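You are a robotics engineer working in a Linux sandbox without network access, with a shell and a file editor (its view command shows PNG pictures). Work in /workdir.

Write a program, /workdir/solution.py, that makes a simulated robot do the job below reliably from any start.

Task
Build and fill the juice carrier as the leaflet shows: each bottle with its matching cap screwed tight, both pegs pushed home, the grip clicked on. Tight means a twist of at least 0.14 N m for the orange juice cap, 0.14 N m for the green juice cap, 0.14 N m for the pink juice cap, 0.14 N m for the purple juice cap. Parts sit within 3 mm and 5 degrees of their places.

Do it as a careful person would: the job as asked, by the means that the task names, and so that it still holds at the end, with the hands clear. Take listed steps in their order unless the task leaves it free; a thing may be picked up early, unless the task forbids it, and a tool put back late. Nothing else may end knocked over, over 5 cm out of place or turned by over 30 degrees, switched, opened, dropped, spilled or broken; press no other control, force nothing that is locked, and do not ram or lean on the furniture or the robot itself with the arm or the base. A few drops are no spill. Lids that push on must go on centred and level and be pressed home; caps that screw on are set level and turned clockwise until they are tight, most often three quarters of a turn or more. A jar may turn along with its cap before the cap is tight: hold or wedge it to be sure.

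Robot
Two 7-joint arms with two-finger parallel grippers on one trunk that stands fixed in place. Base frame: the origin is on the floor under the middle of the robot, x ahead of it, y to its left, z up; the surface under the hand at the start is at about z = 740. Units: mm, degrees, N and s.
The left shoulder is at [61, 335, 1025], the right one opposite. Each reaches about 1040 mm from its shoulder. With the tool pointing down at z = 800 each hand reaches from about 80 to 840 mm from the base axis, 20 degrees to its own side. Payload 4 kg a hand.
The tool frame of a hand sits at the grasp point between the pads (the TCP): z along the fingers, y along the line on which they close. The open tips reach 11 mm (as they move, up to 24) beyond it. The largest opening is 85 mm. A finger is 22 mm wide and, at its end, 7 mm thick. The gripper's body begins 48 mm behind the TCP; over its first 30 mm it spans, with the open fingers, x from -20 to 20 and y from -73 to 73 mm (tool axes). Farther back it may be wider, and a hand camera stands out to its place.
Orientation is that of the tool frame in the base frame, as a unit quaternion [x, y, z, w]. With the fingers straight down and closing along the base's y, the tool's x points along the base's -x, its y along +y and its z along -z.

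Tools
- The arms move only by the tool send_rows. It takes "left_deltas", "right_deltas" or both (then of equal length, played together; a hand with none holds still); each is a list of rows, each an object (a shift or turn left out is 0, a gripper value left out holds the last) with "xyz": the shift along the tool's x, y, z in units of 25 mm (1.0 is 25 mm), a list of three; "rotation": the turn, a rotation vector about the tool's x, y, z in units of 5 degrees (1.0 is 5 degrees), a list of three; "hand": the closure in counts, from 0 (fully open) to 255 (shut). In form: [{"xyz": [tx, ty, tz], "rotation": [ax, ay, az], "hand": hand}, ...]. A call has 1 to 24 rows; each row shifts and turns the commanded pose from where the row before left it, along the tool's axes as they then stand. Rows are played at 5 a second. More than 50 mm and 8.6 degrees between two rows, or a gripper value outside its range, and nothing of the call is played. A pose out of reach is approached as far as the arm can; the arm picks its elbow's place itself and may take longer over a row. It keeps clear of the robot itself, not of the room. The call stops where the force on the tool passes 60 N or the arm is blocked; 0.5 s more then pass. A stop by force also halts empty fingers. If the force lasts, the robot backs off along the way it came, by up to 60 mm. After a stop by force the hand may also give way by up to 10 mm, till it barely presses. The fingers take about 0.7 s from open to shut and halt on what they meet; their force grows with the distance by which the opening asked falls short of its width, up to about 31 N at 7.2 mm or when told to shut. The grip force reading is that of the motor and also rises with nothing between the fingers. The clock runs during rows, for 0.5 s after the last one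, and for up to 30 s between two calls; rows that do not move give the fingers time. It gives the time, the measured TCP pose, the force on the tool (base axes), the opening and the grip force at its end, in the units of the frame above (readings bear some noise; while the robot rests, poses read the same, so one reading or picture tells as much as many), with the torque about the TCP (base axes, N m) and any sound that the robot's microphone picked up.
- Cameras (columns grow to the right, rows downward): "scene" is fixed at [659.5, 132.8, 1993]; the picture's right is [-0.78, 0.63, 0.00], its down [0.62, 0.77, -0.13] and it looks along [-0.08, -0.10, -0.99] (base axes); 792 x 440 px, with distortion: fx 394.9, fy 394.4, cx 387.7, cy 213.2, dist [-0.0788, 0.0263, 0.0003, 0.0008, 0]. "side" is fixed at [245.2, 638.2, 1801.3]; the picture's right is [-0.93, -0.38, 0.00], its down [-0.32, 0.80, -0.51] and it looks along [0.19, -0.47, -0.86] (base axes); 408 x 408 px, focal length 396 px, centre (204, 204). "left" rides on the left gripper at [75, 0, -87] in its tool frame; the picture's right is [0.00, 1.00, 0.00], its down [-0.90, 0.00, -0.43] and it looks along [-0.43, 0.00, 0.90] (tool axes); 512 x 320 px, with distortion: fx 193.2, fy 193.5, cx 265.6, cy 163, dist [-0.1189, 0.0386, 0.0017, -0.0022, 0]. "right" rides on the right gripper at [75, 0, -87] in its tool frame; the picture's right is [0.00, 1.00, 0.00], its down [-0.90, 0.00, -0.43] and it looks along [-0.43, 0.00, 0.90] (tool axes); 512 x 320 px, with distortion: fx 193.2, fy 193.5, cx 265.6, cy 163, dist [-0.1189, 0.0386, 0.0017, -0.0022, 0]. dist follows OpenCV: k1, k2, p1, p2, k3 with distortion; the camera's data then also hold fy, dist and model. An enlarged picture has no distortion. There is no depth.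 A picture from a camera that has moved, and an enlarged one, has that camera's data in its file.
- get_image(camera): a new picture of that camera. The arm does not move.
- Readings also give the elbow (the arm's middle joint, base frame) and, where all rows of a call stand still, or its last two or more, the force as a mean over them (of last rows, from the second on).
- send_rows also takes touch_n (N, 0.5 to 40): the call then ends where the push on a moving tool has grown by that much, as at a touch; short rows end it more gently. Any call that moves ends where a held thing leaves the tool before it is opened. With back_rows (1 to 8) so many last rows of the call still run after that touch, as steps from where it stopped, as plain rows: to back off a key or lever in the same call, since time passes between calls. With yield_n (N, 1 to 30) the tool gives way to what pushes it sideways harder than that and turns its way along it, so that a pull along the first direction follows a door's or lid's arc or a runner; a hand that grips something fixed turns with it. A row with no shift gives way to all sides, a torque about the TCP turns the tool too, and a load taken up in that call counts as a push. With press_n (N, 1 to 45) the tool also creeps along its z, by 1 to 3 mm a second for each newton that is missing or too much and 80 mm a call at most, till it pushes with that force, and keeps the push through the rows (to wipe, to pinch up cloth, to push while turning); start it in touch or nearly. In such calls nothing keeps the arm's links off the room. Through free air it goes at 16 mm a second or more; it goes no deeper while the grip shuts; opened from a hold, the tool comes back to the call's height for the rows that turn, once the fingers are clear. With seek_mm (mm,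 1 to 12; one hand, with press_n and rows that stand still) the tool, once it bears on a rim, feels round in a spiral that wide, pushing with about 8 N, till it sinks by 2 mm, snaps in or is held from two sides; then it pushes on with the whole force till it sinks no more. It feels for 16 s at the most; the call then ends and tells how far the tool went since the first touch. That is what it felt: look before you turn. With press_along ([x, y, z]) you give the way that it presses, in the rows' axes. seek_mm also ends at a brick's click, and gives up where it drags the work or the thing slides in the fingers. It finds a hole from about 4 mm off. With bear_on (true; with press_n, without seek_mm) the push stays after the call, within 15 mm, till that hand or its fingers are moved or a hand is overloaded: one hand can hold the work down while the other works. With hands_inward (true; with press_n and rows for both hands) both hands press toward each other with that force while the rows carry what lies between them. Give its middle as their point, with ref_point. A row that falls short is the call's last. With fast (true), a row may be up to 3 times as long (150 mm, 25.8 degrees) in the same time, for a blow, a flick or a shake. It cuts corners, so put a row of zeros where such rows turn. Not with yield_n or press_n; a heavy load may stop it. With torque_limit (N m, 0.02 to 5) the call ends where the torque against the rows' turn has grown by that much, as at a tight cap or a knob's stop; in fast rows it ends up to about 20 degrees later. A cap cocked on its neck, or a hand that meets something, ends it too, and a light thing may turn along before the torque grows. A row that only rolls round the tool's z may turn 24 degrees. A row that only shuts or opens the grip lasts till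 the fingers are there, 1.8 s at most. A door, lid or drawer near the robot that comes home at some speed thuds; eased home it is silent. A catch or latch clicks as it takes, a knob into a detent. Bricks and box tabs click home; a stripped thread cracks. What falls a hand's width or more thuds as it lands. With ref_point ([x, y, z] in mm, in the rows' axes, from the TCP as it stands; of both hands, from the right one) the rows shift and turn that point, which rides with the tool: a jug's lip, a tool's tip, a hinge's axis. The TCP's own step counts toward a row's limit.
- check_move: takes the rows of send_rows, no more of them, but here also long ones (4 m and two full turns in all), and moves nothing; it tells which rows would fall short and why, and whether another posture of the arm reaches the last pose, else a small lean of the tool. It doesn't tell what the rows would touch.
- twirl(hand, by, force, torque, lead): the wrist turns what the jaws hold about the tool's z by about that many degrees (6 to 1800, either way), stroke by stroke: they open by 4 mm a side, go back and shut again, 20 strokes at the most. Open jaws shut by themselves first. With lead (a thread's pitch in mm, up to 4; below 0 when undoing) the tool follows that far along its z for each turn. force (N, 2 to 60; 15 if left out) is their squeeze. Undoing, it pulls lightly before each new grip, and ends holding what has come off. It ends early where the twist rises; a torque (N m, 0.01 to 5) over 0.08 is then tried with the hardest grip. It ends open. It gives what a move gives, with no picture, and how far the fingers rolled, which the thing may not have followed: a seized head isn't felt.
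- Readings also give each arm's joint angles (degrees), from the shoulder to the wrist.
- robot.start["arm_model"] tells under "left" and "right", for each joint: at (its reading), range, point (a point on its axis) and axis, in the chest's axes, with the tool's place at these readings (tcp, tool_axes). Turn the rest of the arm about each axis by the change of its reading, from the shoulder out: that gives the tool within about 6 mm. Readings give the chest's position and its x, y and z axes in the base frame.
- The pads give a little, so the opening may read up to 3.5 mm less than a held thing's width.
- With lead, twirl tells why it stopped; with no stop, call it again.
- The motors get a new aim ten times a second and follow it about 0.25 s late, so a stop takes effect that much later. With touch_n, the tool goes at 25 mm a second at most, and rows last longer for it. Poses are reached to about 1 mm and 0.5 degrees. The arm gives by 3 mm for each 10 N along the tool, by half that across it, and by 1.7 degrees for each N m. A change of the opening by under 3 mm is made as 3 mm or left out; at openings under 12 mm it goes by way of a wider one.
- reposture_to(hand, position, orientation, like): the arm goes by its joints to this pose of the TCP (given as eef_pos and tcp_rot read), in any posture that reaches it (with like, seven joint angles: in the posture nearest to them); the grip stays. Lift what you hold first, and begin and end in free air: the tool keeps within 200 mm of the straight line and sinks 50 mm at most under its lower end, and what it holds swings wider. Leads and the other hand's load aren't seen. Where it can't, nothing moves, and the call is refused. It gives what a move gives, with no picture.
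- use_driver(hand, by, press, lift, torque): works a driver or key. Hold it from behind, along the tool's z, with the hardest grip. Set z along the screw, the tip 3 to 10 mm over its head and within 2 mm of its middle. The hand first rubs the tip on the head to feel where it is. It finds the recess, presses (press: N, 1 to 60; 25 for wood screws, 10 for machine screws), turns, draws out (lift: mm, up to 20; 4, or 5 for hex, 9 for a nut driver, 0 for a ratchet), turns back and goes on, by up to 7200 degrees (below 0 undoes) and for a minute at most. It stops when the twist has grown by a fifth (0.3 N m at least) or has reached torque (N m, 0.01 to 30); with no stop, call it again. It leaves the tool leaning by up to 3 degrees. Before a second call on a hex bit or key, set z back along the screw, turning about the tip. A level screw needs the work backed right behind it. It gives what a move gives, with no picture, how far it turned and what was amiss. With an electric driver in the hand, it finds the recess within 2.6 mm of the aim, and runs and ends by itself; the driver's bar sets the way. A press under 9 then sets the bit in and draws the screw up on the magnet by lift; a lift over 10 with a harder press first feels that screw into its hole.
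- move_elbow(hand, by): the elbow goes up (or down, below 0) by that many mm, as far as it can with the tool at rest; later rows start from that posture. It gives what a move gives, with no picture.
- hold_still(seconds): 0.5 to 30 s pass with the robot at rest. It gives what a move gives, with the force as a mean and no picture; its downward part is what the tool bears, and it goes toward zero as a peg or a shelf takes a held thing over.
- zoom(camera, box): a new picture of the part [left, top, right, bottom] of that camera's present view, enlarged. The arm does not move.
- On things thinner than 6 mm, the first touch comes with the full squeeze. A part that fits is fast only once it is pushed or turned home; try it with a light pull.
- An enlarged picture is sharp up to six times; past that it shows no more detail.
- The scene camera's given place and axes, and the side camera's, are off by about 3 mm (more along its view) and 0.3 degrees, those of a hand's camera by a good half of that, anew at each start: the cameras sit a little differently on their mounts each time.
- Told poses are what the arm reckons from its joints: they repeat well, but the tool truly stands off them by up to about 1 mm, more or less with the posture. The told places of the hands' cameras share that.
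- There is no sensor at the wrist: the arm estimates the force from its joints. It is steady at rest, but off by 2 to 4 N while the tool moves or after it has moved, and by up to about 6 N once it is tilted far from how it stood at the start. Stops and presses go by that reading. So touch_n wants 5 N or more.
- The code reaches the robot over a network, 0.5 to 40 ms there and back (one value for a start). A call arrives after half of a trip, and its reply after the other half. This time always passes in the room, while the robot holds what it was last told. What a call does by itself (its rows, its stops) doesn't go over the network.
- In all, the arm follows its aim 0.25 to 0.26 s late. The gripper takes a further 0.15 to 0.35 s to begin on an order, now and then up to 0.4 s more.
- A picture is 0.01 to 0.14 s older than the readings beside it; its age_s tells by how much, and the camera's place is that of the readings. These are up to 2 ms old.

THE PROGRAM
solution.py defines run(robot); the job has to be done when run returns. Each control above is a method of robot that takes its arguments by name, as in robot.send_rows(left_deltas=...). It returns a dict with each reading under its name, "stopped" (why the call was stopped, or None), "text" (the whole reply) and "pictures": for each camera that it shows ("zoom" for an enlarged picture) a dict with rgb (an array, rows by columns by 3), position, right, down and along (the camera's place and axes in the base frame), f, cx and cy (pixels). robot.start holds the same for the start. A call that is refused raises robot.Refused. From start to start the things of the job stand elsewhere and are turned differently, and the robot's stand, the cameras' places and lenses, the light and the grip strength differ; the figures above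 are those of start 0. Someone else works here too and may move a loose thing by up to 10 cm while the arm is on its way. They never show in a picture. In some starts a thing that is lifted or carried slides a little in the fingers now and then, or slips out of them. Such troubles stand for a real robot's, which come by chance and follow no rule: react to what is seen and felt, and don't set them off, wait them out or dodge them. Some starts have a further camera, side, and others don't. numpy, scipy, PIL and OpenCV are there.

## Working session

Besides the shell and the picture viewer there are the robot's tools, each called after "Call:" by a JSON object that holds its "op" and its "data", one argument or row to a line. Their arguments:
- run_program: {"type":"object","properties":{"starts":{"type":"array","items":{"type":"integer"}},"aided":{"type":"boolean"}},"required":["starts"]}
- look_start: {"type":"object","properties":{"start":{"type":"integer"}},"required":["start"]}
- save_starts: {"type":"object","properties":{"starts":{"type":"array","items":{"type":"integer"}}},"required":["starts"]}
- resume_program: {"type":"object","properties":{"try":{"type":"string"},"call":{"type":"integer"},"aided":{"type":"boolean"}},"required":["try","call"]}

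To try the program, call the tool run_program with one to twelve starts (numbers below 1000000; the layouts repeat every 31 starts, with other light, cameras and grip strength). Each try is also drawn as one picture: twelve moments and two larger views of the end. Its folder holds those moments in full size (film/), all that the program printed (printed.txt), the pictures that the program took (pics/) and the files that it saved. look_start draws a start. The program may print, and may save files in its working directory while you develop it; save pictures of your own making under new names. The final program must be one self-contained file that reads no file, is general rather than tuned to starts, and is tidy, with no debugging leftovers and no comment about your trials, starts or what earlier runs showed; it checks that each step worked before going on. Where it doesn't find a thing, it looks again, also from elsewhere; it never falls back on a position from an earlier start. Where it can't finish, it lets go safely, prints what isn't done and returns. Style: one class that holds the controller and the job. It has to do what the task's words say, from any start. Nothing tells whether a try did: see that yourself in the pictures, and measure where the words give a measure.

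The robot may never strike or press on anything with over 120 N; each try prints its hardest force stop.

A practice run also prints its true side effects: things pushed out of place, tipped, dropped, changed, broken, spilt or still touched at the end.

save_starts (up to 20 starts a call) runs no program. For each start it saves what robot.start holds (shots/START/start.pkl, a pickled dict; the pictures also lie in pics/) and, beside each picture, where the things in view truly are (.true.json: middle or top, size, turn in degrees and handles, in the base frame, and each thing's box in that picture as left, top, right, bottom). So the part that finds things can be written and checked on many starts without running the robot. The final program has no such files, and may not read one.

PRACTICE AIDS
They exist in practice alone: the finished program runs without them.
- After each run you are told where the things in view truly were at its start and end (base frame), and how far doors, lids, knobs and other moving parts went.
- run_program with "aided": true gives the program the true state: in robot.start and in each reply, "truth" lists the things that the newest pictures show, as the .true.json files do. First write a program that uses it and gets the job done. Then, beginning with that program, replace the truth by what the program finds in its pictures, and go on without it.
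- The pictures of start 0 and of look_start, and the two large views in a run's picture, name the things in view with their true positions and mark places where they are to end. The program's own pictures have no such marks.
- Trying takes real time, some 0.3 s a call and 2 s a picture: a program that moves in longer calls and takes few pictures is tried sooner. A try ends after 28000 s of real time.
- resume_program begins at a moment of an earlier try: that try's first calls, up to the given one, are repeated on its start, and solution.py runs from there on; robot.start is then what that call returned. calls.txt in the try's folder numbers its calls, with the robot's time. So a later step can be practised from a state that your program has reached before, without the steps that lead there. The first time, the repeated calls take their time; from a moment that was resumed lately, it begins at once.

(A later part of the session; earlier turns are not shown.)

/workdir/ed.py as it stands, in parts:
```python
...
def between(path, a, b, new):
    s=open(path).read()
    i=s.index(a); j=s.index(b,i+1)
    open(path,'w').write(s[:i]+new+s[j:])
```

```bash
cd /workdir && for s in 50003 51151 54595; do echo "=== $s"; grep -E 'FAULT|twirl|drift|HUNT|^!!' runs/056_start$s/log.txt | cut -c1-190 | head -50; done
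```

```text
=== 50003
## FAULT purple cap ('drop', 0, 0, 0)
!! purple cap RuntimeError('the purple cap slipped out of the fingers')
  f103 HUNT purple cap at [466.  40. 869.] views 3: sup 0.73/214 col 0.96 mid [465.7  41.2 870. ] up [ 0.01 -0.01  1.  ] cpu 51
   [433] twirl 900 the twist at the wrist rose to the torque asked for 442.0 [-0.07, 0.17, 0.13]
      from [465.8  40.1 886.3] drift [ 1.4  2.1 -3.7] gap 54.8
   [473] twirl 900 the twist at the wrist rose to the torque asked for 442.0 [-0.3, -0.07, 0.14]
      from [482.  -20.  886.4] drift [-0.1 -0.1 -5. ] gap 54.4
## FAULT pink cap ('screwed',)
!! pink cap RuntimeError('the pink cap slipped out of the fingers')
  f113 HUNT pink cap at [482. -20. 869.] views 3: sup 0.58/247 col 1.00 mid [481.4 -20.2 864.3] up [ 0.02 -0.01  1.  ] cpu 61
   [507] twirl 900 the twist at the wrist rose to the torque asked for 2.0 [-0.11, -0.21, 0.16]
      from [482.  -20.  886.6] drift [-0.3  0.2  0. ] gap 54.8
   [511] twirl -600 it has come off its thread and is still held -541.0 [-0.58, -0.08, -0.02]
      from [481.2 -20.  882.6] drift [-0.1 -0.6 11. ] gap 36.8
   [537] twirl 900 the twist at the wrist rose to the torque asked for 439.0 [-0.35, -0.11, 0.28]
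      from [481.1 -19.5 886.8] drift [-0.2 -0.6 -4.7] gap 54.8
   [578] twirl 900 the twist at the wrist rose to the torque asked for 452.0 [-0.12, 0.09, 0.16]
      from [420.8  48.5 885.1] drift [ 0.9  1.3 -4.4] gap 54.4
   [619] twirl 900 the twist at the wrist rose to the torque asked for 437.0 [-0.27, 0.02, 0.09]
      from [411.5 -11.7 886.3] drift [-0.8 -0.9 -4.3] gap 54.4
## FAULT green cap ('reject',)
   [623] twirl -600 it has come off its thread and is still held -481.0 [0.01, -0.36, 0.17]
      from [410.7 -12.6 882.1] drift [ 0.3 -0.3 10.3] gap 36.4
   [643] twirl 900 the twist at the wrist rose to the torque asked for 437.0 [-0.37, 0.18, 0.22]
      from [411.4 -13.5 886.2] drift [-0.4  1.1 -4.3] gap 54.0
## FAULT grip ('drop', 0, 0, 0)
!! grip RuntimeError('the grip slipped out of the fingers')
  f180 HUNT grip at [458.  10. 936.] views 3: sup 0.75/525 col 0.90 mid [457.1  10.1 933.8] up [ 0.   -0.04  1.  ] cpu 96
=== 51151
   [360] twirl 900 the twist at the wrist rose to the torque asked for 441.0 [0.22, -0.08, -0.06]
      from [416.4 -57.7 886.5] drift [-1.9 -0.3 -4.6] gap 54.7
## FAULT pink cap ('drop', 0, 0, 8)
!! pink cap RuntimeError('the pink cap slipped out of the fingers')
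  f104 HUNT pink cap at [402.   4. 869.] views 3: sup 0.66/244 col 0.95 mid [400.9   4.9 870.1] up [ 0.02 -0.    1.  ] cpu 50
   [427] twirl 900 the twist at the wrist rose to the torque asked for 439.0 [0.21, 0.03, 0.0]
      from [402.7   4.6 886.6] drift [-2.   0.3 -3.8] gap 54.5
   [465] twirl 900 the twist at the wrist rose to the torque asked for 457.0 [-0.14, -0.16, -0.12]
      from [480.5 -44.8 886.1] drift [ 0.3  1.1 -5.7] gap 54.7
## FAULT orange cap ('reject',)
   [469] twirl -600 it has come off its thread and is still held -600.0 [-0.03, -0.3, -0.28]
      from [480.6 -43.9 883.3] drift [ 0.6  0.4 12.5] gap 36.8
   [489] twirl 900 the twist at the wrist rose to the torque asked for 451.0 [-0.2, -0.02, -0.1]
      from [482.1 -45.5 886.6] drift [-0.9  0.5 -4.7] gap 54.7
   [551] twirl 900 the twist at the wrist rose to the torque asked for 438.0 [0.19, 0.13, -0.04]
      from [475.7  17.7 887.1] drift [ 0.9  0.8 -3.6] gap 54.5
## FAULT green cap ('screwed',)
!! green cap RuntimeError('the green cap slipped out of the fingers')
  f132 HUNT green cap at [477.  19. 870.] views 3: sup 0.72/246 col 0.99 mid [476.3  18.4 864.9] up [-0.01 -0.01  1.  ] cpu 67
   [584] twirl 900 the twist at the wrist rose to the torque asked for 2.0 [-0.16, -0.03, -0.09]
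      from [476.4  17.7 886.8] drift [-0.3 -0.6  0.2] gap 54.5
   [588] twirl -600 it has come off its thread and is still held -471.0 [0.0, 0.03, 0.26]
      from [476.2  17.1 883.7] drift [-0.8  2.5 10.1] gap 36.3
   [611] twirl 900 the twist at the wrist rose to the torque asked for 449.0 [0.1, 0.06, -0.1]
      from [475.2  20.5 886.7] drift [-0.2 -0.2 -4. ] gap 54.5
## FAULT grip ('drop', 0, 0, 7)
!! grip RuntimeError('the grip slipped out of the fingers')
  f180 HUNT grip at [442.  -5. 937.] views 3: sup 0.67/526 col 0.79 mid [442.6  -5.9 933.4] up [-0.    0.05  1.  ] cpu 98
=== 54595
## FAULT plain slat 1 ('drop', 0, 0, 4)
!! plain slat 1 KeyError('plain slat 1')
  f023 HUNT plain slat 1 at [382.   7. 760.] views 3: sup 0.65/662 col 0.59 mid [359.7   3.8 792.2] up [-0.57  0.   -0.82] cpu 22
## FAULT green slat 2 ('drop', 0, 0, 0)
!! green slat 2 KeyError('green slat 2')
  f058 HUNT green slat 2 at [494.  32. 760.] views 3: sup 0.96/504 col 0.81 mid [478.7  37.4 821.9] up [0.11 0.06 0.99] cpu 53
## FAULT divider ('drop', 0, 0, 0)
!! divider KeyError('divider')
  f075 HUNT divider at [445.  10. 760.] views 3: sup 0.72/701 col 0.48 mid [415.2  20.8 814.2] up [0.49 0.01 0.87] cpu 77
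## FAULT purple bottle ('drop', 0, 0, 4)
!! purple bottle KeyError('purple bottle')
  f091 HUNT purple bottle at [394. -15. 760.] views 3: sup 0.75/321 col 0.53 mid [394.7 -18.7 810.7] up [-0.01  0.    1.  ] cpu 103
## FAULT green bottle ('drop', 0, 0, 0)
!! green bottle KeyError('green bottle')
  f121 HUNT green bottle at [448.  69. 760.] views 3: sup 0.43/308 col 0.71 mid [442.8  54.4 810.5] up [0.08 0.14 0.99] cpu 126
  f122 HUNT green bottle at [440.  52. 780.] views 3: None cpu 136
!! green bottle RuntimeError('the green bottle is nowhere to be seen')
  f124 HUNT green bottle at [440.  52. 780.] views 3: sup 0.72/312 col 0.68 mid [444.1  59.9 810.7] up [ 0.02 -0.01  1.  ] cpu 150
   [651] twirl 900 the twist at the wrist rose to the torque asked for 453.0 [0.05, -0.35, -0.06]
      from [396.6 -20.3 886.6] drift [-1.   0.6 -3.7] gap 54.0
   [693] twirl 900 the twist at the wrist rose to the torque asked for 443.0 [-0.03, -0.1, -0.06]
      from [382.6  40.7 885.9] drift [-0.6  0.1 -4.5] gap 54.0
   [735] twirl 900 the twist at the wrist rose to the torque asked for 440.0 [0.47, -0.32, -0.11]
      from [460.9  -8.1 886.3] drift [-2.1 -0.8 -4.8] gap 54.3
!! green cap RuntimeError('the fingers missed the green cap')
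  f156 HUNT green cap at [ 585. -116.  760.] views 3: sup 0.80/245 col 0.99 mid [ 586.5 -114.8  746. ] up [ 0.02 -0.02  1.  ] cpu 170
   [799] twirl 900 the twist at the wrist rose to the torque asked for 450.0 [0.27, -0.25, 0.0]
      from [448.5  53.2 885.7] drift [ 0.1  0.5 -5.3] gap 54.3
## FAULT peg 2 ('mouth',)
!! peg 2 RuntimeError('the peg 2 slipped out of the fingers')
  f187 HUNT peg 2 at [429. -65. 760.] views 3: sup 0.80/253 col 0.95 mid [425.2 -59.3 799.1] up [0. 1. 0.] cpu 196
## FAULT grip ('drop', 0, 0, 3)
!! grip RuntimeError('the grip slipped out of the fingers')
  f204 HUNT grip at [425.  24. 936.] views 3: sup 0.73/496 col 0.89 mid [424.6  23.2 933.2] up [-0.   -0.04  1.  ] cpu 212
```

```bash
cd /workdir && python3 - <<'EOF'
from ed import *
between("src/z4.py", "    50003:", "    52299:", '''    55743: {"handle": ("drop", 0, 0, 0), "orange bottle": ("drop", 0, 0, 6), "pink bottle": ("drop", 0, 0, 0), "green slat 1": ("drop", 0, 0, -5)},
    56891: {"handle": ("drop", 0, 0, -10), "divider": ("drop", 0, 0, -10), "plain slat 1": ("drop", 0, 0, -10), "peg 1": ("mouth",)},
''')
EOF
./final.sh && cp solution.py tmp/solution_ctx12a.py && ./build.sh dev.py z4.py && python3 -c "print([(s, s%31) for s in [100003+1148*k for k in range(8)]])"
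```

```text
ok 2229
ok 0.6
[(100003, 28), (101151, 29), (102299, 30), (103447, 0), (104595, 1), (105743, 2), (106891, 3), (108039, 4)]
```

Call:
{"op": "run_program", "data": {
  "starts": [52299,54595,55743,56891,99999,100000,100001,100002,100003,101151,102299,103447]
}}

```text
start 52299: the program ran to its end; ended at 1962 s after 954 calls; force stops 0; side effects: none; picture: runs/057_start52299/film.png
truly, at the start (base frame, mm): carrier base middle [709.0, 112.0, 779.0], turned -81.0 degrees; plain slat middle [560.0, 326.0, 767.0], turned -83.0 degrees; green slat middle [526.0, 322.0, 767.0], turned -83.0 degrees; plain slat middle [630.0, 334.0, 767.0], turned -83.0 degrees; green slat middle [595.0, 330.0, 767.0], turned -83.0 degrees; cross divider middle [665.0, 338.0, 782.0], turned -83.0 degrees; handle board middle [704.0, 342.0, 844.0], turned -83.0 degrees; locking peg middle [567.0, 226.0, 748.0], turned -170.0 degrees; locking peg middle [777.0, 474.0, 748.0], turned 18.0 degrees; mango juice bottle middle [704.0, -121.0, 799.0], turned 63.0 degrees; lime juice bottle middle [571.0, 70.0, 799.0], turned 169.0 degrees; guava juice bottle middle [636.0, -19.0, 799.0], turned 112.0 degrees; grape juice bottle middle [678.0, -371.0, 799.0], turned 155.0 degrees; orange juice cap middle [663.0, -219.0, 747.0], turned 41.0 degrees; green juice cap middle [587.0, -372.0, 747.0], turned -125.0 degrees; pink juice cap middle [392.0, -131.0, 747.0], turned -127.0 degrees
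truly, at the end (base frame, mm): carrier base middle [390.0, 40.0, 779.0], turned -106.0 degrees; plain slat middle [329.0, 57.0, 767.0], turned -106.0 degrees; green slat middle [329.0, 57.0, 797.0], turned -106.0 degrees; plain slat middle [450.0, 24.0, 767.0], turned -106.0 degrees; green slat middle [450.0, 23.0, 797.0], turned -106.0 degrees; cross divider middle [390.0, 41.0, 782.0], turned -16.0 degrees; handle board middle [389.0, 40.0, 844.0], turned -106.0 degrees; locking peg middle [408.0, 108.0, 800.0], turned 75.0 degrees; locking peg middle [370.0, -27.0, 799.0], turned -106.0 degrees; mango juice bottle middle [415.0, 0.0, 811.0], turned 73.0 degrees; lime juice bottle middle [431.0, 62.0, 811.0], turned 163.0 degrees; guava juice bottle middle [367.0, 80.0, 811.0], turned 163.0 degrees; grape juice bottle middle [349.0, 19.0, 811.0], turned -107.0 degrees; orange juice cap middle [415.0, 0.0, 865.0], turned -5.0 degrees; green juice cap middle [431.0, 62.0, 865.0], turned -174.0 degrees; pink juice cap middle [367.0, 80.0, 865.0], turned -84.0 degrees
over the carrier: the plain slat 2 slipped out of the fingers
plain slat 2: the plain slat 2 does not sit right
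plain slat 2: the plain slat 2 does not sit right
plain slat 2: the base is not where it was
over the carrier: the orange bottle slipped out of the fingers
orange cap: the orange cap slipped out of the fingers
peg 1: the peg 1 slipped out of the fingers
The carrier is built and filled.

start 54595: the program ran to its end; ended at 2269 s after 1089 calls; force stops 0; side effects: none; picture: runs/057_start54595/film.png
truly, at the start (base frame, mm): carrier base middle [621.0, 45.0, 779.0], turned -133.0 degrees; plain slat middle [512.0, 263.0, 767.0], turned -96.0 degrees; green slat middle [478.0, 267.0, 767.0], turned -96.0 degrees; plain slat middle [582.0, 256.0, 767.0], turned -96.0 degrees; green slat middle [547.0, 260.0, 767.0], turned -96.0 degrees; cross divider middle [617.0, 253.0, 782.0], turned -96.0 degrees; handle board middle [657.0, 248.0, 844.0], turned -96.0 degrees; locking peg middle [812.0, 329.0, 748.0], turned -2.0 degrees; locking peg middle [527.0, 434.0, 748.0], turned 2.0 degrees; mango juice bottle middle [591.0, -102.0, 799.0], turned -87.0 degrees; lime juice bottle middle [387.0, -142.0, 799.0], turned 122.0 degrees; guava juice bottle middle [783.0, 76.0, 799.0], turned 172.0 degrees; grape juice bottle middle [589.0, -396.0, 799.0], turned 117.0 degrees; orange juice cap middle [762.0, -395.0, 747.0], turned -52.0 degrees; green juice cap middle [663.0, -169.0, 747.0], turned 28.0 degrees; pink juice cap middle [555.0, -212.0, 747.0], turned 103.0 degrees
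truly, at the end (base frame, mm): carrier base middle [427.0, 21.0, 779.0], turned -75.0 degrees; plain slat middle [366.0, 5.0, 767.0], turned -75.0 degrees; green slat middle [366.0, 5.0, 797.0], turned -75.0 degrees; plain slat middle [487.0, 37.0, 767.0], turned -75.0 degrees; green slat middle [487.0, 37.0, 797.0], turned -75.0 degrees; cross divider middle [427.0, 21.0, 782.0], turned 14.0 degrees; handle board middle [426.0, 21.0, 844.0], turned -75.0 degrees; locking peg middle [444.0, -48.0, 800.0], turned -79.0 degrees; locking peg middle [409.0, 89.0, 799.0], turned 105.0 degrees; mango juice bottle middle [467.0, -1.0, 811.0], turned 13.0 degrees; lime juice bottle middle [451.0, 61.0, 811.0], turned -167.0 degrees; guava juice bottle middle [387.0, 45.0, 811.0], turned 104.0 degrees; grape juice bottle middle [403.0, -17.0, 811.0], turned -166.0 degrees; orange juice cap middle [467.0, -1.0, 865.0], turned -68.0 degrees; green juice cap middle [451.0, 61.0, 865.0], turned -21.0 degrees; pink juice cap middle [387.0, 45.0, 865.0], turned -64.0 degrees
over the carrier: the plain slat 1 slipped out of the fingers
plain slat 1: the plain slat 1 does not sit right
plain slat 1: the plain slat 1 has turned in the fingers
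over the carrier: the green slat 2 slipped out of the fingers
over the carrier: the divider slipped out of the fingers
divider: the divider is not in its seat
over the carrier: the purple bottle slipped out of the fingers
over the carrier: the green bottle slipped out of the fingers
peg 2: the peg 2 slipped out of the fingers
grip: the grip slipped out of the fingers
grip: the grip is nowhere to be seen
grip: the fingers missed the grip
The carrier is built and filled.

start 55743: the program ran to its end; ended at 1490 s after 731 calls; force stops 0; side effects: none; picture: runs/057_start55743/film.png
truly, at the start (base frame, mm): carrier base middle [501.0, -41.0, 779.0], turned 159.0 degrees; plain slat middle [474.0, 150.0, 767.0], turned -79.0 degrees; green slat middle [440.0, 143.0, 767.0], turned -79.0 degrees; plain slat middle [543.0, 164.0, 767.0], turned -79.0 degrees; green slat middle [508.0, 157.0, 767.0], turned -79.0 degrees; cross divider middle [577.0, 170.0, 782.0], turned -79.0 degrees; handle board middle [616.0, 178.0, 844.0], turned -79.0 degrees; locking peg middle [950.0, 104.0, 748.0], turned 117.0 degrees; locking peg middle [467.0, 387.0, 748.0], turned -143.0 degrees; mango juice bottle middle [747.0, 16.0, 799.0], turned -136.0 degrees; lime juice bottle middle [703.0, -139.0, 799.0], turned -31.0 degrees; guava juice bottle middle [430.0, -208.0, 799.0], turned -136.0 degrees; grape juice bottle middle [572.0, -205.0, 799.0], turned -117.0 degrees; orange juice cap middle [646.0, -244.0, 747.0], turned -27.0 degrees; green juice cap middle [438.0, -340.0, 747.0], turned -110.0 degrees; pink juice cap middle [661.0, -469.0, 747.0], turned 122.0 degrees
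truly, at the end (base frame, mm): carrier base middle [466.0, -40.0, 779.0], turned -86.0 degrees; plain slat middle [528.0, -36.0, 767.0], turned -86.0 degrees; green slat middle [528.0, -36.0, 797.0], turned -86.0 degrees; plain slat middle [403.0, -44.0, 767.0], turned -86.0 degrees; green slat middle [403.0, -44.0, 797.0], turned -86.0 degrees; cross divider middle [465.0, -40.0, 782.0], turned -176.0 degrees; handle board middle [466.0, -40.0, 844.0], turned -86.0 degrees; locking peg middle [470.0, -110.0, 800.0], turned -87.0 degrees; locking peg middle [461.0, 30.0, 800.0], turned 95.0 degrees; mango juice bottle middle [430.0, -11.0, 811.0], turned -178.0 degrees; lime juice bottle middle [434.0, -73.0, 811.0], turned 3.0 degrees; guava juice bottle middle [502.0, -69.0, 811.0], turned -87.0 degrees; grape juice bottle middle [499.0, -6.0, 811.0], turned -87.0 degrees; orange juice cap middle [430.0, -11.0, 865.0], turned -175.0 degrees; green juice cap middle [434.0, -73.0, 865.0], turned -167.0 degrees; pink juice cap middle [502.0, -69.0, 865.0], turned 96.0 degrees
over the carrier: the green slat 1 slipped out of the fingers
over the carrier: the pink bottle slipped out of the fingers
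over the carrier: the orange bottle slipped out of the fingers
The carrier is built and filled.

start 56891: the program ran to its end; ended at 1705 s after 845 calls; force stops 0; side effects: none; picture: runs/057_start56891/film.png
truly, at the start (base frame, mm): carrier base middle [518.0, -21.0, 779.0], turned -121.0 degrees; plain slat middle [588.0, 221.0, 767.0], turned -120.0 degrees; green slat middle [557.0, 239.0, 767.0], turned -120.0 degrees; plain slat middle [648.0, 186.0, 767.0], turned -120.0 degrees; green slat middle [618.0, 204.0, 767.0], turned -120.0 degrees; cross divider middle [679.0, 169.0, 782.0], turned -120.0 degrees; handle board middle [713.0, 149.0, 844.0], turned -120.0 degrees; locking peg middle [865.0, 305.0, 748.0], turned -74.0 degrees; locking peg middle [758.0, 391.0, 748.0], turned -158.0 degrees; mango juice bottle middle [709.0, 10.0, 799.0], turned 35.0 degrees; lime juice bottle middle [699.0, -143.0, 799.0], turned 48.0 degrees; guava juice bottle middle [427.0, -188.0, 799.0], turned -56.0 degrees; grape juice bottle middle [571.0, -362.0, 799.0], turned -7.0 degrees; orange juice cap middle [783.0, -334.0, 747.0], turned 58.0 degrees; green juice cap middle [821.0, -409.0, 747.0], turned -172.0 degrees; pink juice cap middle [762.0, -265.0, 747.0], turned 173.0 degrees
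truly, at the end (base frame, mm): carrier base middle [437.0, 6.0, 779.0], turned -95.0 degrees; plain slat middle [375.0, 11.0, 767.0], turned 85.0 degrees; green slat middle [375.0, 11.0, 797.0], turned 85.0 degrees; plain slat middle [499.0, 0.0, 767.0], turned 85.0 degrees; green slat middle [499.0, 1.0, 797.0], turned 85.0 degrees; cross divider middle [437.0, 6.0, 782.0], turned 175.0 degrees; handle board middle [437.0, 6.0, 844.0], turned -95.0 degrees; locking peg middle [431.0, -65.0, 800.0], turned -93.0 degrees; locking peg middle [443.0, 76.0, 800.0], turned 85.0 degrees; mango juice bottle middle [469.0, -28.0, 811.0], turned 85.0 degrees; lime juice bottle middle [474.0, 36.0, 811.0], turned 85.0 degrees; guava juice bottle middle [406.0, 42.0, 811.0], turned -7.0 degrees; grape juice bottle middle [402.0, -22.0, 811.0], turned 85.0 degrees; orange juice cap middle [469.0, -28.0, 865.0], turned 24.0 degrees; green juice cap middle [474.0, 36.0, 865.0], turned 155.0 degrees; pink juice cap middle [406.0, 42.0, 865.0], turned 136.0 degrees
over the carrier: the plain slat 1 slipped out of the fingers
over the carrier: the divider slipped out of the fingers
peg 1: the peg 1 slipped out of the fingers
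grip: the grip slipped out of the fingers
The carrier is built and filled.

start 99999: the program ran to its end; ended at 1654 s after 737 calls; force stops 0; side effects: none; picture: runs/057_start99999/film.png
truly, at the start (base frame, mm): carrier base middle [577.0, 119.0, 779.0], turned -101.0 degrees; plain slat middle [590.0, 356.0, 767.0], turned -80.0 degrees; green slat middle [555.0, 350.0, 767.0], turned -80.0 degrees; plain slat middle [659.0, 368.0, 767.0], turned -80.0 degrees; green slat middle [624.0, 362.0, 767.0], turned -80.0 degrees; cross divider middle [693.0, 374.0, 782.0], turned -80.0 degrees; handle board middle [733.0, 380.0, 844.0], turned -80.0 degrees; locking peg middle [486.0, 279.0, 748.0], turned -74.0 degrees; locking peg middle [430.0, 267.0, 748.0], turned -31.0 degrees; mango juice bottle middle [562.0, -140.0, 799.0], turned 12.0 degrees; lime juice bottle middle [676.0, -298.0, 799.0], turned -21.0 degrees; guava juice bottle middle [714.0, 127.0, 799.0], turned -69.0 degrees; grape juice bottle middle [420.0, 65.0, 799.0], turned -104.0 degrees; orange juice cap middle [702.0, -113.0, 747.0], turned 118.0 degrees; green juice cap middle [502.0, -256.0, 747.0], turned -164.0 degrees; pink juice cap middle [477.0, -47.0, 747.0], turned 135.0 degrees
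truly, at the end (base frame, mm): carrier base middle [379.0, -51.0, 779.0], turned -68.0 degrees; plain slat middle [321.0, -75.0, 767.0], turned -68.0 degrees; green slat middle [321.0, -74.0, 797.0], turned -68.0 degrees; plain slat middle [438.0, -28.0, 767.0], turned -68.0 degrees; green slat middle [438.0, -28.0, 797.0], turned -68.0 degrees; cross divider middle [380.0, -54.0, 782.0], turned 22.0 degrees; handle board middle [734.0, 381.0, 844.0], turned -80.0 degrees; locking peg middle [486.0, 279.0, 748.0], turned -74.0 degrees; locking peg middle [430.0, 267.0, 748.0], turned -31.0 degrees; mango juice bottle middle [390.0, -44.0, 836.0], turned 22.0 degrees; lime juice bottle middle [554.0, -450.0, 799.0], turned -3.0 degrees; guava juice bottle middle [334.0, -33.0, 811.0], turned -68.0 degrees; grape juice bottle middle [359.0, -95.0, 811.0], turned -68.0 degrees; orange juice cap middle [702.0, -113.0, 747.0], turned 118.0 degrees; green juice cap middle [502.0, -256.0, 747.0], turned -164.0 degrees; pink juice cap middle [452.0, -152.0, 747.0], turned 126.0 degrees
placing the base: the pink cap slipped out of the fingers
over the carrier: the orange bottle slipped out of the fingers
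green bottle: the right hand did not get to its goal
green bottle: the right hand did not get to its goal
green bottle: the right hand did not get to its goal
green bottle: the right hand did not get to its goal
green bottle: the right hand did not get to its goal
green bottle: the right hand did not get to its goal
green bottle: the right hand did not get to its goal
green bottle: the right hand did not get to its goal
green bottle: the right hand did not get to its goal
green bottle: the right hand did not get to its goal
green bottle: the base is not where it was
green bottle: the base is not where it was
Not done: green bottle, purple cap, pink cap, orange cap, green cap, handle, peg 1, peg 2, pressing the pegs, grip, clicking the grip.

start 100000: the program ran to its end; ended at 1532 s after 751 calls; force stops 0; side effects: none; picture: runs/057_start100000/film.png
truly, at the start (base frame, mm): carrier base middle [558.0, -23.0, 779.0], turned 4.0 degrees; plain slat middle [701.0, 201.0, 767.0], turned -91.0 degrees; green slat middle [666.0, 202.0, 767.0], turned -91.0 degrees; plain slat middle [771.0, 200.0, 767.0], turned -91.0 degrees; green slat middle [736.0, 201.0, 767.0], turned -91.0 degrees; cross divider middle [806.0, 199.0, 782.0], turned -91.0 degrees; handle board middle [846.0, 198.0, 844.0], turned -91.0 degrees; locking peg middle [583.0, 109.0, 748.0], turned -84.0 degrees; locking peg middle [520.0, 92.0, 748.0], turned -175.0 degrees; mango juice bottle middle [454.0, -199.0, 799.0], turned 69.0 degrees; lime juice bottle middle [658.0, -316.0, 799.0], turned 175.0 degrees; guava juice bottle middle [775.0, 18.0, 799.0], turned -178.0 degrees; grape juice bottle middle [690.0, -426.0, 799.0], turned 98.0 degrees; orange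 juice cap middle [475.0, -269.0, 747.0], turned 179.0 degrees; green juice cap middle [804.0, -478.0, 747.0], turned -50.0 degrees; pink juice cap middle [718.0, -230.0, 747.0], turned -14.0 degrees
truly, at the end (base frame, mm): carrier base middle [407.0, 4.0, 779.0], turned 91.0 degrees; plain slat middle [344.0, 2.0, 767.0], turned -89.0 degrees; green slat middle [344.0, 3.0, 797.0], turned -89.0 degrees; plain slat middle [470.0, 5.0, 767.0], turned -89.0 degrees; green slat middle [470.0, 5.0, 797.0], turned -89.0 degrees; cross divider middle [407.0, 4.0, 782.0], turned 1.0 degrees; handle board middle [407.0, 3.0, 844.0], turned -89.0 degrees; locking peg middle [406.0, 74.0, 799.0], turned 92.0 degrees; locking peg middle [409.0, -66.0, 799.0], turned -89.0 degrees; mango juice bottle middle [442.0, -27.0, 811.0], turned 90.0 degrees; lime juice bottle middle [440.0, 38.0, 811.0], turned -90.0 degrees; guava juice bottle middle [373.0, 35.0, 811.0], turned -91.0 degrees; grape juice bottle middle [375.0, -28.0, 811.0], turned -179.0 degrees; orange juice cap middle [442.0, -27.0, 865.0], turned 148.0 degrees; green juice cap middle [440.0, 38.0, 865.0], turned -20.0 degrees; pink juice cap middle [373.0, 35.0, 865.0], turned -76.0 degrees
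The carrier is built and filled.

start 100001: the program ran to its end; ended at 1589 s after 784 calls; force stops 0; side effects: none; picture: runs/057_start100001/film.png
truly, at the start (base frame, mm): carrier base middle [502.0, 111.0, 779.0], turned -179.0 degrees; plain slat middle [595.0, 390.0, 767.0], turned -92.0 degrees; green slat middle [560.0, 391.0, 767.0], turned -92.0 degrees; plain slat middle [665.0, 388.0, 767.0], turned -92.0 degrees; green slat middle [630.0, 389.0, 767.0], turned -92.0 degrees; cross divider middle [700.0, 387.0, 782.0], turned -92.0 degrees; handle board middle [740.0, 386.0, 844.0], turned -92.0 degrees; locking peg middle [510.0, 302.0, 748.0], turned -86.0 degrees; locking peg middle [853.0, 508.0, 748.0], turned -44.0 degrees; mango juice bottle middle [690.0, 143.0, 799.0], turned 95.0 degrees; lime juice bottle middle [381.0, -34.0, 799.0], turned 54.0 degrees; guava juice bottle middle [608.0, -116.0, 799.0], turned 81.0 degrees; grape juice bottle middle [404.0, -259.0, 799.0], turned 79.0 degrees; orange juice cap middle [714.0, -222.0, 747.0], turned 141.0 degrees; green juice cap middle [706.0, -12.0, 747.0], turned 42.0 degrees; pink juice cap middle [549.0, -205.0, 747.0], turned 20.0 degrees
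truly, at the end (base frame, mm): carrier base middle [443.0, 0.0, 779.0], turned -88.0 degrees; plain slat middle [380.0, -2.0, 767.0], turned -88.0 degrees; green slat middle [381.0, -3.0, 797.0], turned -88.0 degrees; plain slat middle [506.0, 2.0, 767.0], turned -88.0 degrees; green slat middle [506.0, 2.0, 797.0], turned -88.0 degrees; cross divider middle [443.0, 0.0, 782.0], turned 2.0 degrees; handle board middle [443.0, 0.0, 844.0], turned -88.0 degrees; locking peg middle [446.0, -70.0, 800.0], turned -88.0 degrees; locking peg middle [441.0, 70.0, 800.0], turned 92.0 degrees; mango juice bottle middle [479.0, -30.0, 811.0], turned -179.0 degrees; lime juice bottle middle [475.0, 34.0, 811.0], turned 91.0 degrees; guava juice bottle middle [408.0, 30.0, 811.0], turned 91.0 degrees; grape juice bottle middle [411.0, -33.0, 811.0], turned 91.0 degrees; orange juice cap middle [479.0, -30.0, 865.0], turned 51.0 degrees; green juice cap middle [475.0, 34.0, 865.0], turned -77.0 degrees; pink juice cap middle [408.0, 30.0, 865.0], turned -38.0 degrees
divider: the left hand did not get to its goal
The carrier is built and filled.

start 100002: the program ran to its end; ended at 264 s after 104 calls; force stops 0; side effects: none; picture: runs/057_start100002/film.png
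truly, at the start (base frame, mm): carrier base middle [615.0, 92.0, 779.0], turned -149.0 degrees; plain slat middle [679.0, 308.0, 767.0], turned -101.0 degrees; green slat middle [645.0, 314.0, 767.0], turned -101.0 degrees; plain slat middle [748.0, 295.0, 767.0], turned -101.0 degrees; green slat middle [713.0, 301.0, 767.0], turned -101.0 degrees; cross divider middle [782.0, 288.0, 782.0], turned -101.0 degrees; handle board middle [822.0, 281.0, 844.0], turned -101.0 degrees; locking peg middle [815.0, 449.0, 748.0], turned -13.0 degrees; locking peg middle [477.0, 478.0, 748.0], turned -95.0 degrees; mango juice bottle middle [773.0, -24.0, 799.0], turned -67.0 degrees; lime juice bottle middle [638.0, -118.0, 799.0], turned 13.0 degrees; guava juice bottle middle [698.0, -356.0, 799.0], turned -5.0 degrees; grape juice bottle middle [551.0, -255.0, 799.0], turned -179.0 degrees; orange juice cap middle [736.0, -217.0, 747.0], turned 133.0 degrees; green juice cap middle [470.0, -107.0, 747.0], turned -68.0 degrees; pink juice cap middle [473.0, -215.0, 747.0], turned -133.0 degrees
truly, at the end (base frame, mm): carrier base middle [671.0, 84.0, 779.0], turned -149.0 degrees; plain slat middle [679.0, 308.0, 767.0], turned -101.0 degrees; green slat middle [645.0, 314.0, 767.0], turned -101.0 degrees; plain slat middle [748.0, 295.0, 767.0], turned -101.0 degrees; green slat middle [713.0, 301.0, 767.0], turned -101.0 degrees; cross divider middle [782.0, 288.0, 782.0], turned -101.0 degrees; handle board middle [822.0, 281.0, 844.0], turned -101.0 degrees; locking peg middle [815.0, 449.0, 748.0], turned -13.0 degrees; locking peg middle [477.0, 478.0, 748.0], turned -95.0 degrees; mango juice bottle middle [773.0, -24.0, 799.0], turned -67.0 degrees;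 lime juice bottle middle [638.0, -118.0, 799.0], turned 13.0 degrees; guava juice bottle middle [698.0, -356.0, 799.0], turned -5.0 degrees; grape juice bottle middle [551.0, -255.0, 799.0], turned -179.0 degrees; orange juice cap middle [736.0, -217.0, 747.0], turned 133.0 degrees; green juice cap middle [470.0, -107.0, 747.0], turned -68.0 degrees; pink juice cap middle [473.0, -215.0, 747.0], turned -133.0 degrees
placing the base: the fingers missed the base
placing the base: the base is not where it was
placing the base: the base is not where it was
placing the base: the base is not where it was
placing the base: the base is not where it was
placing the base: the base is not where it was
placing the base: the base is not where it was
placing the base: the base is not where it was
placing the base: the base is not where it was
placing the base: the base is not where it was
placing the base: the base is not where it was
placing the base: the base is not where it was
Not done: placing the base, plain slat 1, plain slat 2, green slat 1, green slat 2, divider, purple bottle, pink bottle, orange bottle, green bottle, purple cap, pink cap, orange cap, green cap, handle, peg 1, peg 2, pressing the pegs, grip, clicking the grip.

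start 100003: the program ran to its end; ended at 1570 s after 765 calls; force stops 0; side effects: none; picture: runs/057_start100003/film.png
truly, at the start (base frame, mm): carrier base middle [534.0, -25.0, 779.0], turned -45.0 degrees; plain slat middle [591.0, 248.0, 767.0], turned -90.0 degrees; green slat middle [556.0, 248.0, 767.0], turned -90.0 degrees; plain slat middle [661.0, 247.0, 767.0], turned -90.0 degrees; green slat middle [626.0, 247.0, 767.0], turned -90.0 degrees; cross divider middle [696.0, 247.0, 782.0], turned -90.0 degrees; handle board middle [736.0, 247.0, 844.0], turned -90.0 degrees; locking peg middle [738.0, 377.0, 748.0], turned -2.0 degrees; locking peg middle [537.0, 131.0, 748.0], turned -72.0 degrees; mango juice bottle middle [741.0, -1.0, 799.0], turned -44.0 degrees; lime juice bottle middle [664.0, -192.0, 799.0], turned 32.0 degrees; guava juice bottle middle [774.0, -312.0, 799.0], turned 161.0 degrees; grape juice bottle middle [426.0, -176.0, 799.0], turned 85.0 degrees; orange juice cap middle [601.0, -400.0, 747.0], turned 122.0 degrees; green juice cap middle [525.0, -250.0, 747.0], turned 6.0 degrees; pink juice cap middle [658.0, -312.0, 747.0], turned 122.0 degrees
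truly, at the end (base frame, mm): carrier base middle [443.0, 5.0, 779.0], turned 93.0 degrees; plain slat middle [505.0, 8.0, 767.0], turned -87.0 degrees; green slat middle [505.0, 8.0, 797.0], turned -87.0 degrees; plain slat middle [380.0, 2.0, 767.0], turned -87.0 degrees; green slat middle [380.0, 2.0, 797.0], turned -87.0 degrees; cross divider middle [443.0, 5.0, 782.0], turned 3.0 degrees; handle board middle [442.0, 5.0, 844.0], turned -87.0 degrees; locking peg middle [440.0, 75.0, 800.0], turned 93.0 degrees; locking peg middle [446.0, -65.0, 800.0], turned -87.0 degrees; mango juice bottle middle [407.0, 35.0, 811.0], turned 2.0 degrees; lime juice bottle middle [412.0, -28.0, 811.0], turned 92.0 degrees; guava juice bottle middle [478.0, -24.0, 811.0], turned -177.0 degrees; grape juice bottle middle [474.0, 38.0, 811.0], turned 92.0 degrees; orange juice cap middle [407.0, 35.0, 865.0], turned 145.0 degrees; green juice cap middle [412.0, -28.0, 865.0], turned 38.0 degrees; pink juice cap middle [478.0, -24.0, 865.0], turned 154.0 degrees
orange cap: the orange cap slipped out of the fingers
The carrier is built and filled.

start 101151: the program ran to its end; ended at 1673 s after 789 calls; force stops 0; side effects: none; picture: runs/057_start101151/film.png
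truly, at the start (base frame, mm): carrier base middle [521.0, -74.0, 779.0], turned 1.0 degrees; plain slat middle [633.0, 86.0, 767.0], turned -84.0 degrees; green slat middle [599.0, 83.0, 767.0], turned -84.0 degrees; plain slat middle [703.0, 94.0, 767.0], turned -84.0 degrees; green slat middle [668.0, 90.0, 767.0], turned -84.0 degrees; cross divider middle [738.0, 97.0, 782.0], turned -84.0 degrees; handle board middle [778.0, 102.0, 844.0], turned -84.0 degrees; locking peg middle [573.0, 223.0, 748.0], turned -3.0 degrees; locking peg middle [672.0, 313.0, 748.0], turned 150.0 degrees; mango juice bottle middle [529.0, -212.0, 799.0], turned 90.0 degrees; lime juice bottle middle [702.0, -206.0, 799.0], turned 164.0 degrees; guava juice bottle middle [680.0, -443.0, 799.0], turned 175.0 degrees; grape juice bottle middle [779.0, -308.0, 799.0], turned -1.0 degrees; orange juice cap middle [723.0, -111.0, 747.0], turned 164.0 degrees; green juice cap middle [608.0, -390.0, 747.0], turned -128.0 degrees; pink juice cap middle [408.0, -273.0, 747.0], turned -126.0 degrees
truly, at the end (base frame, mm): carrier base middle [448.0, 6.0, 779.0], turned 87.0 degrees; plain slat middle [386.0, 10.0, 767.0], turned -93.0 degrees; green slat middle [386.0, 9.0, 797.0], turned -93.0 degrees; plain slat middle [511.0, 2.0, 767.0], turned -93.0 degrees; green slat middle [511.0, 2.0, 797.0], turned -93.0 degrees; cross divider middle [448.0, 6.0, 782.0], turned -3.0 degrees; handle board middle [448.0, 5.0, 844.0], turned -93.0 degrees; locking peg middle [445.0, -64.0, 799.0], turned -93.0 degrees; locking peg middle [452.0, 76.0, 800.0], turned 87.0 degrees; mango juice bottle middle [481.0, -28.0, 811.0], turned -5.0 degrees; lime juice bottle middle [483.0, 36.0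, 811.0], turned 175.0 degrees; guava juice bottle middle [417.0, 39.0, 811.0], turned -95.0 degrees; grape juice bottle middle [412.0, -24.0, 811.0], turned 85.0 degrees; orange juice cap middle [481.0, -28.0, 865.0], turned -172.0 degrees; green juice cap middle [483.0, 36.0, 865.0], turned 136.0 degrees; pink juice cap middle [417.0, 39.0, 865.0], turned -161.0 degrees
orange bottle: the orange bottle slipped out of the fingers
peg 2: the fingers missed the peg 2
peg 2: the peg 2 slipped out of the fingers
The carrier is built and filled.

start 102299: the program ran to its end; ended at 1504 s after 673 calls; force stops 0; side effects: none; picture: runs/057_start102299/film.png
truly, at the start (base frame, mm): carrier base middle [431.0, 1.0, 779.0], turned 144.0 degrees; plain slat middle [496.0, 345.0, 767.0], turned -106.0 degrees; green slat middle [463.0, 355.0, 767.0], turned -106.0 degrees; plain slat middle [564.0, 326.0, 767.0], turned -106.0 degrees; green slat middle [530.0, 336.0, 767.0], turned -106.0 degrees; cross divider middle [597.0, 316.0, 782.0], turned -106.0 degrees; handle board middle [636.0, 305.0, 844.0], turned -106.0 degrees; locking peg middle [837.0, 364.0, 748.0], turned -148.0 degrees; locking peg middle [547.0, 180.0, 748.0], turned 15.0 degrees; mango juice bottle middle [836.0, -357.0, 799.0], turned 159.0 degrees; lime juice bottle middle [405.0, -291.0, 799.0], turned 84.0 degrees; guava juice bottle middle [754.0, -107.0, 799.0], turned 130.0 degrees; grape juice bottle middle [413.0, -180.0, 799.0], turned -95.0 degrees; orange juice cap middle [641.0, -90.0, 747.0], turned 150.0 degrees; green juice cap middle [717.0, 52.0, 747.0], turned -135.0 degrees; pink juice cap middle [580.0, -416.0, 747.0], turned -175.0 degrees
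truly, at the end (base frame, mm): carrier base middle [445.0, 2.0, 779.0], turned -96.0 degrees; plain slat middle [507.0, -5.0, 767.0], turned 84.0 degrees; green slat middle [507.0, -5.0, 797.0], turned 84.0 degrees; plain slat middle [382.0, 8.0, 767.0], turned 84.0 degrees; green slat middle [383.0, 9.0, 797.0], turned 84.0 degrees; cross divider middle [445.0, 2.0, 782.0], turned 174.0 degrees; handle board middle [445.0, 2.0, 844.0], turned -96.0 degrees; locking peg middle [453.0, 72.0, 800.0], turned 84.0 degrees; locking peg middle [437.0, -69.0, 800.0], turned -97.0 degrees; mango juice bottle middle [415.0, 38.0, 811.0], turned -97.0 degrees; lime juice bottle middle [410.0, -26.0, 811.0], turned -98.0 degrees; guava juice bottle middle [475.0, -34.0, 811.0], turned 83.0 degrees; grape juice bottle middle [481.0, 30.0, 811.0], turned -98.0 degrees; orange juice cap middle [415.0, 38.0, 865.0], turned 173.0 degrees; green juice cap middle [410.0, -26.0, 865.0], turned 156.0 degrees; pink juice cap middle [475.0, -34.0, 865.0], turned 148.0 degrees
The carrier is built and filled.

start 103447: the program ran to its end; ended at 1588 s after 779 calls; force stops 0; side effects: none; picture: runs/057_start103447/film.png
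truly, at the start (base frame, mm): carrier base middle [422.0, -170.0, 779.0], turned -35.0 degrees; plain slat middle [633.0, 298.0, 767.0], turned -101.0 degrees; green slat middle [598.0, 304.0, 767.0], turned -101.0 degrees; plain slat middle [702.0, 284.0, 767.0], turned -101.0 degrees; green slat middle [667.0, 291.0, 767.0], turned -101.0 degrees; cross divider middle [736.0, 278.0, 782.0], turned -101.0 degrees; handle board middle [775.0, 270.0, 844.0], turned -101.0 degrees; locking peg middle [556.0, 567.0, 748.0], turned 132.0 degrees; locking peg middle [511.0, 270.0, 748.0], turned -5.0 degrees; mango juice bottle middle [533.0, 94.0, 799.0], turned -21.0 degrees; lime juice bottle middle [693.0, 60.0, 799.0], turned -17.0 degrees; guava juice bottle middle [769.0, -467.0, 799.0], turned 80.0 degrees; grape juice bottle middle [690.0, -120.0, 799.0], turned 160.0 degrees; orange juice cap middle [571.0, -277.0, 747.0], turned -49.0 degrees; green juice cap middle [694.0, -192.0, 747.0], turned 100.0 degrees; pink juice cap middle [697.0, -333.0, 747.0], turned 83.0 degrees
truly, at the end (base frame, mm): carrier base middle [441.0, 3.0, 779.0], turned 92.0 degrees; plain slat middle [504.0, 4.0, 767.0], turned -88.0 degrees; green slat middle [504.0, 4.0, 797.0], turned -89.0 degrees; plain slat middle [379.0, 1.0, 767.0], turned -88.0 degrees; green slat middle [379.0, 1.0, 797.0], turned -88.0 degrees; cross divider middle [441.0, 2.0, 782.0], turned -178.0 degrees; handle board middle [441.0, 3.0, 844.0], turned -88.0 degrees; locking peg middle [439.0, 73.0, 800.0], turned 92.0 degrees; locking peg middle [443.0, -68.0, 800.0], turned -89.0 degrees; mango juice bottle middle [407.0, 34.0, 811.0], turned 0.0 degrees; lime juice bottle middle [410.0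, -30.0, 811.0], turned 0.0 degrees; guava juice bottle middle [476.0, -28.0, 811.0], turned 90.0 degrees; grape juice bottle middle [473.0, 36.0, 811.0], turned 180.0 degrees; orange juice cap middle [407.0, 34.0, 865.0], turned 104.0 degrees; green juice cap middle [410.0, -30.0, 865.0], turned 160.0 degrees; pink juice cap middle [476.0, -28.0, 865.0], turned 22.0 degrees
orange bottle: the orange bottle slipped out of the fingers
orange cap: the fingers missed the orange cap
The carrier is built and filled.
```

```bash
cd /workdir && cut -c1-200 runs/057_start100002/log.txt | head -120
```

```text
== placing the base call 0 clock 0.0 real 0 cpu 1
   [2] reposture left [17. 12.  0. 85.  0. 83. 15.] [17.3, 11.6, 1.2, 85.3, -0.1, 83.0, 16.1] None []
  f001 top(10): ?lel 0.51 AT [883, -128, 740] -2 d999 ?bab 1.13 AT [617, 91, 740] 31 d999 ?rar 0.63 AT [786, 289, 740] -101 d1117 ?puc 1.09 AT [744, -470, 740] 0 d999 ?pic 0.95 AT [475, -218, 740] -0 
  f002 inspect1 base: sup 0.89/744 col 0.98 at [616.5  91.  743. ] 30.5 d [-0.5  0.6  3. ] [ 0.   0.  -0.2]
   take base left [561.  58. 819.   0.   0. 120.] [29. 48.  0. 77.  0. 55. 31.]
  f003 inspect1 base: sup 0.92/705 col 0.98 at [616.4  90.  744.1] 30.6 d [-0.6 -0.8  1.1] [-0.   0.   0.2]
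   [18] shut left 0.0 [1.2 0.4 1.7]
!! placing the base RuntimeError('the fingers missed the base')
== drawing back call 19 clock 40.4 real 28 cpu 4
== placing the base call 20 clock 43.1 real 29 cpu 4
  f004 top(7): lel 0.52 bab 0.07 AT [623, 81, 744] 19 d11 rar 0.63 puc 1.11 pic 0.96 orc 0.87 grc 0.98 pub 0.64 pib 0.91 orb 0.69 grb 0.72 pe1 0.87 pe2 0.99 grg 0.75 ?lel 0.52 ?bab 0.07 AT [623, 81, 7
   take base left [561.  57. 820.  -0.   0. 121.] [29. 48.  0. 76. -0. 56. 30.]
  f005 inspect1 base: sup 0.22/708 col 0.44 at [613.1  93.8 744.2] 29.4 d [-0.9  4.9  0.1] [ 0.   0.  -1.2]
!! placing the base RuntimeError('the base is not where it was')
== drawing back call 30 clock 60.0 real 41 cpu 5
== placing the base call 31 clock 63.8 real 43 cpu 5
  f006 top(3): lel 0.52 bab 0.07 AT [623, 81, 744] 19 d11 rar 0.63 puc 1.11 pic 0.96 orc 0.87 grc 0.98 pub 0.64 pib 0.92 orb 0.69 grb 0.72 pe1 0.87 pe2 0.99 grg 0.75 ?lel 0.52 ?bab 0.07 AT [623, 81, 7
   take base left [561.  57. 820.  -0.   0. 121.] [29. 48.  0. 76. -0. 56. 30.]
  f007 inspect1 base: sup 0.19/659 col 0.44 at [611.5  96.2 744.2] 32.4 d [-1.   7.7  0. ] [-0.  -0.   1.7]
!! placing the base RuntimeError('the base is not where it was')
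== drawing back call 37 clock 80.0 real 53 cpu 7
== placing the base call 38 clock 83.9 real 55 cpu 7
  f008 top(3): lel 0.51 bab 0.07 AT [623, 81, 744] 18 d11 rar 0.63 puc 1.11 pic 0.96 orc 0.87 grc 0.98 pub 0.64 pib 0.92 orb 0.69 grb 0.72 pe1 0.87 pe2 0.98 grg 0.75 ?lel 0.51 ?bab 0.07 AT [623, 81, 7
   take base left [561.  57. 820.  -0.   0. 121.] [29. 48.  0. 76. -0. 56. 30.]
  f009 inspect1 base: sup 0.21/702 col 0.46 at [617.6  87.1 744.1] 31.5 d [-0.5 -3.1  0. ] [-0.   0.   0.8]
!! placing the base RuntimeError('the base is not where it was')
== drawing back call 44 clock 100.8 real 65 cpu 8
== placing the base call 45 clock 103.8 real 66 cpu 8
  f010 top(4): lel 0.52 bab 0.07 AT [623, 81, 744] 18 d11 rar 0.63 puc 1.11 pic 0.96 orc 0.87 grc 0.98 pub 0.64 pib 0.92 orb 0.70 grb 0.72 pe1 0.87 pe2 0.99 grg 0.74 ?lel 0.52 ?bab 0.07 AT [623, 81, 7
   take base left [561.  57. 820.  -0.   0. 121.] [29. 48.  0. 76. -0. 56. 30.]
  f011 inspect1 base: sup 0.21/675 col 0.45 at [613.5  92.4 744.1] 31.5 d [-1.3  3.5 -0. ] [ 0.  -0.   0.8]
!! placing the base RuntimeError('the base is not where it was')
== drawing back call 52 clock 121.6 real 77 cpu 10
== placing the base call 53 clock 125.4 real 79 cpu 10
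  f012 top(3): lel 0.52 bab 0.07 AT [623, 81, 744] 19 d11 rar 0.63 puc 1.11 pic 0.96 orc 0.87 grc 0.98 pub 0.64 pib 0.92 orb 0.70 grb 0.73 pe1 0.87 pe2 1.00 grg 0.74 ?lel 0.52 ?bab 0.07 AT [623, 81, 7
   take base left [561.  57. 820.  -0.   0. 121.] [29. 48.  0. 76. -0. 56. 30.]
  f013 inspect1 base: sup 0.20/677 col 0.45 at [613.6  92.  744.1] 31.6 d [-1.4  3.1 -0. ] [-0.  -0.   0.9]
!! placing the base RuntimeError('the base is not where it was')
== drawing back call 59 clock 141.1 real 89 cpu 11
== placing the base call 60 clock 144.1 real 90 cpu 11
  f014 top(3): lel 0.52 bab 0.07 AT [623, 81, 744] 18 d11 rar 0.63 puc 1.11 pic 0.96 orc 0.87 grc 0.98 pub 0.64 pib 0.91 orb 0.70 grb 0.72 pe1 0.87 pe2 0.99 grg 0.74 ?lel 0.52 ?bab 0.07 AT [623, 81, 7
   take base left [561.  57. 820.  -0.   0. 121.] [29. 48.  0. 76. -0. 56. 30.]
  f015 inspect1 base: sup 0.17/658 col 0.44 at [612.   95.2 744.2] 33.7 d [-1.1  6.7  0.1] [0. 0. 3.]
!! placing the base RuntimeError('the base is not where it was')
== drawing back call 66 clock 161.1 real 103 cpu 13
== placing the base call 67 clock 164.2 real 104 cpu 13
  f016 top(3): lel 0.51 bab 0.07 AT [623, 81, 744] 19 d11 rar 0.63 puc 1.11 pic 0.96 orc 0.87 grc 0.98 pub 0.64 pib 0.92 orb 0.70 grb 0.73 pe1 0.87 pe2 0.99 grg 0.75 ?lel 0.51 ?bab 0.07 AT [623, 81, 7
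   take base left [561.  57. 820.  -0.   0. 121.] [29. 48.  0. 76. -0. 56. 30.]
  f017 inspect1 base: sup 0.22/672 col 0.45 at [614.2  91.9 744.1] 31.5 d [-0.9  2.7 -0.1] [0.  0.  0.9]
!! placing the base RuntimeError('the base is not where it was')
== drawing back call 73 clock 179.7 real 114 cpu 14
== placing the base call 74 clock 182.7 real 115 cpu 14
  f018 top(3): lel 0.51 bab 0.07 AT [623, 81, 744] 19 d11 rar 0.63 puc 1.11 pic 0.96 orc 0.87 grc 0.98 pub 0.64 pib 0.91 orb 0.70 grb 0.73 pe1 0.87 pe2 0.99 grg 0.74 ?lel 0.51 ?bab 0.07 AT [623, 81, 7
   take base left [561.  57. 820.  -0.   0. 121.] [29. 48.  0. 76. -0. 56. 30.]
  f019 inspect1 base: sup 0.16/660 col 0.44 at [615.   97.5 744.3] 39.2 d [2.6 7.1 0.2] [-0.  -0.   8.5]
!! placing the base RuntimeError('the base is not where it was')
== drawing back call 80 clock 198.3 real 125 cpu 16
== placing the base call 81 clock 201.4 real 127 cpu 16
  f020 top(3): lel 0.52 bab 0.07 AT [623, 81, 744] 19 d11 rar 0.63 puc 1.11 pic 0.96 orc 0.87 grc 0.98 pub 0.64 pib 0.92 orb 0.70 grb 0.73 pe1 0.87 pe2 0.99 grg 0.75 ?lel 0.52 ?bab 0.07 AT [623, 81, 7
   take base left [561.  57. 820.  -0.   0. 121.] [29. 48.  0. 76. -0. 56. 30.]
  f021 inspect1 base: sup 0.17/662 col 0.43 at [612.6  99.7 744.2] 39.1 d [ 1.7 10.2  0.1] [-0.  -0.   8.4]
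!! placing the base RuntimeError('the base is not where it was')
== drawing back call 87 clock 217.0 real 137 cpu 17
== placing the base call 88 clock 220.1 real 139 cpu 17
  f022 top(3): lel 0.52 bab 0.07 AT [623, 81, 744] 19 d11 rar 0.63 puc 1.11 pic 0.96 orc 0.87 grc 0.98 pub 0.64 pib 0.92 orb 0.69 grb 0.72 pe1 0.87 pe2 1.00 grg 0.74 ?lel 0.52 ?bab 0.07 AT [623, 81, 7
   take base left [561.  57. 820.  -0.   0. 121.] [29. 48.  0. 76. -0. 56. 30.]
  f023 inspect1 base: sup 0.19/691 col 0.45 at [612.9  93.  744.1] 29.1 d [-1.5  4.3 -0.1] [ 0.   0.  -1.5]
!! placing the base RuntimeError('the base is not where it was')
== drawing back call 94 clock 235.4 real 148 cpu 18
== placing the base call 95 clock 238.5 real 149 cpu 18
  f024 top(3): lel 0.52 bab 0.07 AT [623, 81, 744] 19 d11 rar 0.62 puc 1.11 pic 0.96 orc 0.87 grc 0.98 pub 0.64 pib 0.92 orb 0.69 grb 0.72 pe1 0.87 pe2 0.99 grg 0.75 ?lel 0.52 ?bab 0.07 AT [623, 81, 7
   take base left [561.  57. 820.  -0.   0. 121.] [29. 48.  0. 76. -0. 56. 30.]
  f025 inspect1 base: sup 0.21/692 col 0.44 at [612.8  95.3 744.3] 29.1 d [-0.4  6.3  0.1] [ 0.   0.  -1.5]
!! placing the base RuntimeError('the base is not where it was')
== drawing back call 101 clock 254.0 real 159 cpu 20
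== clearing the hands call 102 clock 257.1 real 160 cpu 20
```

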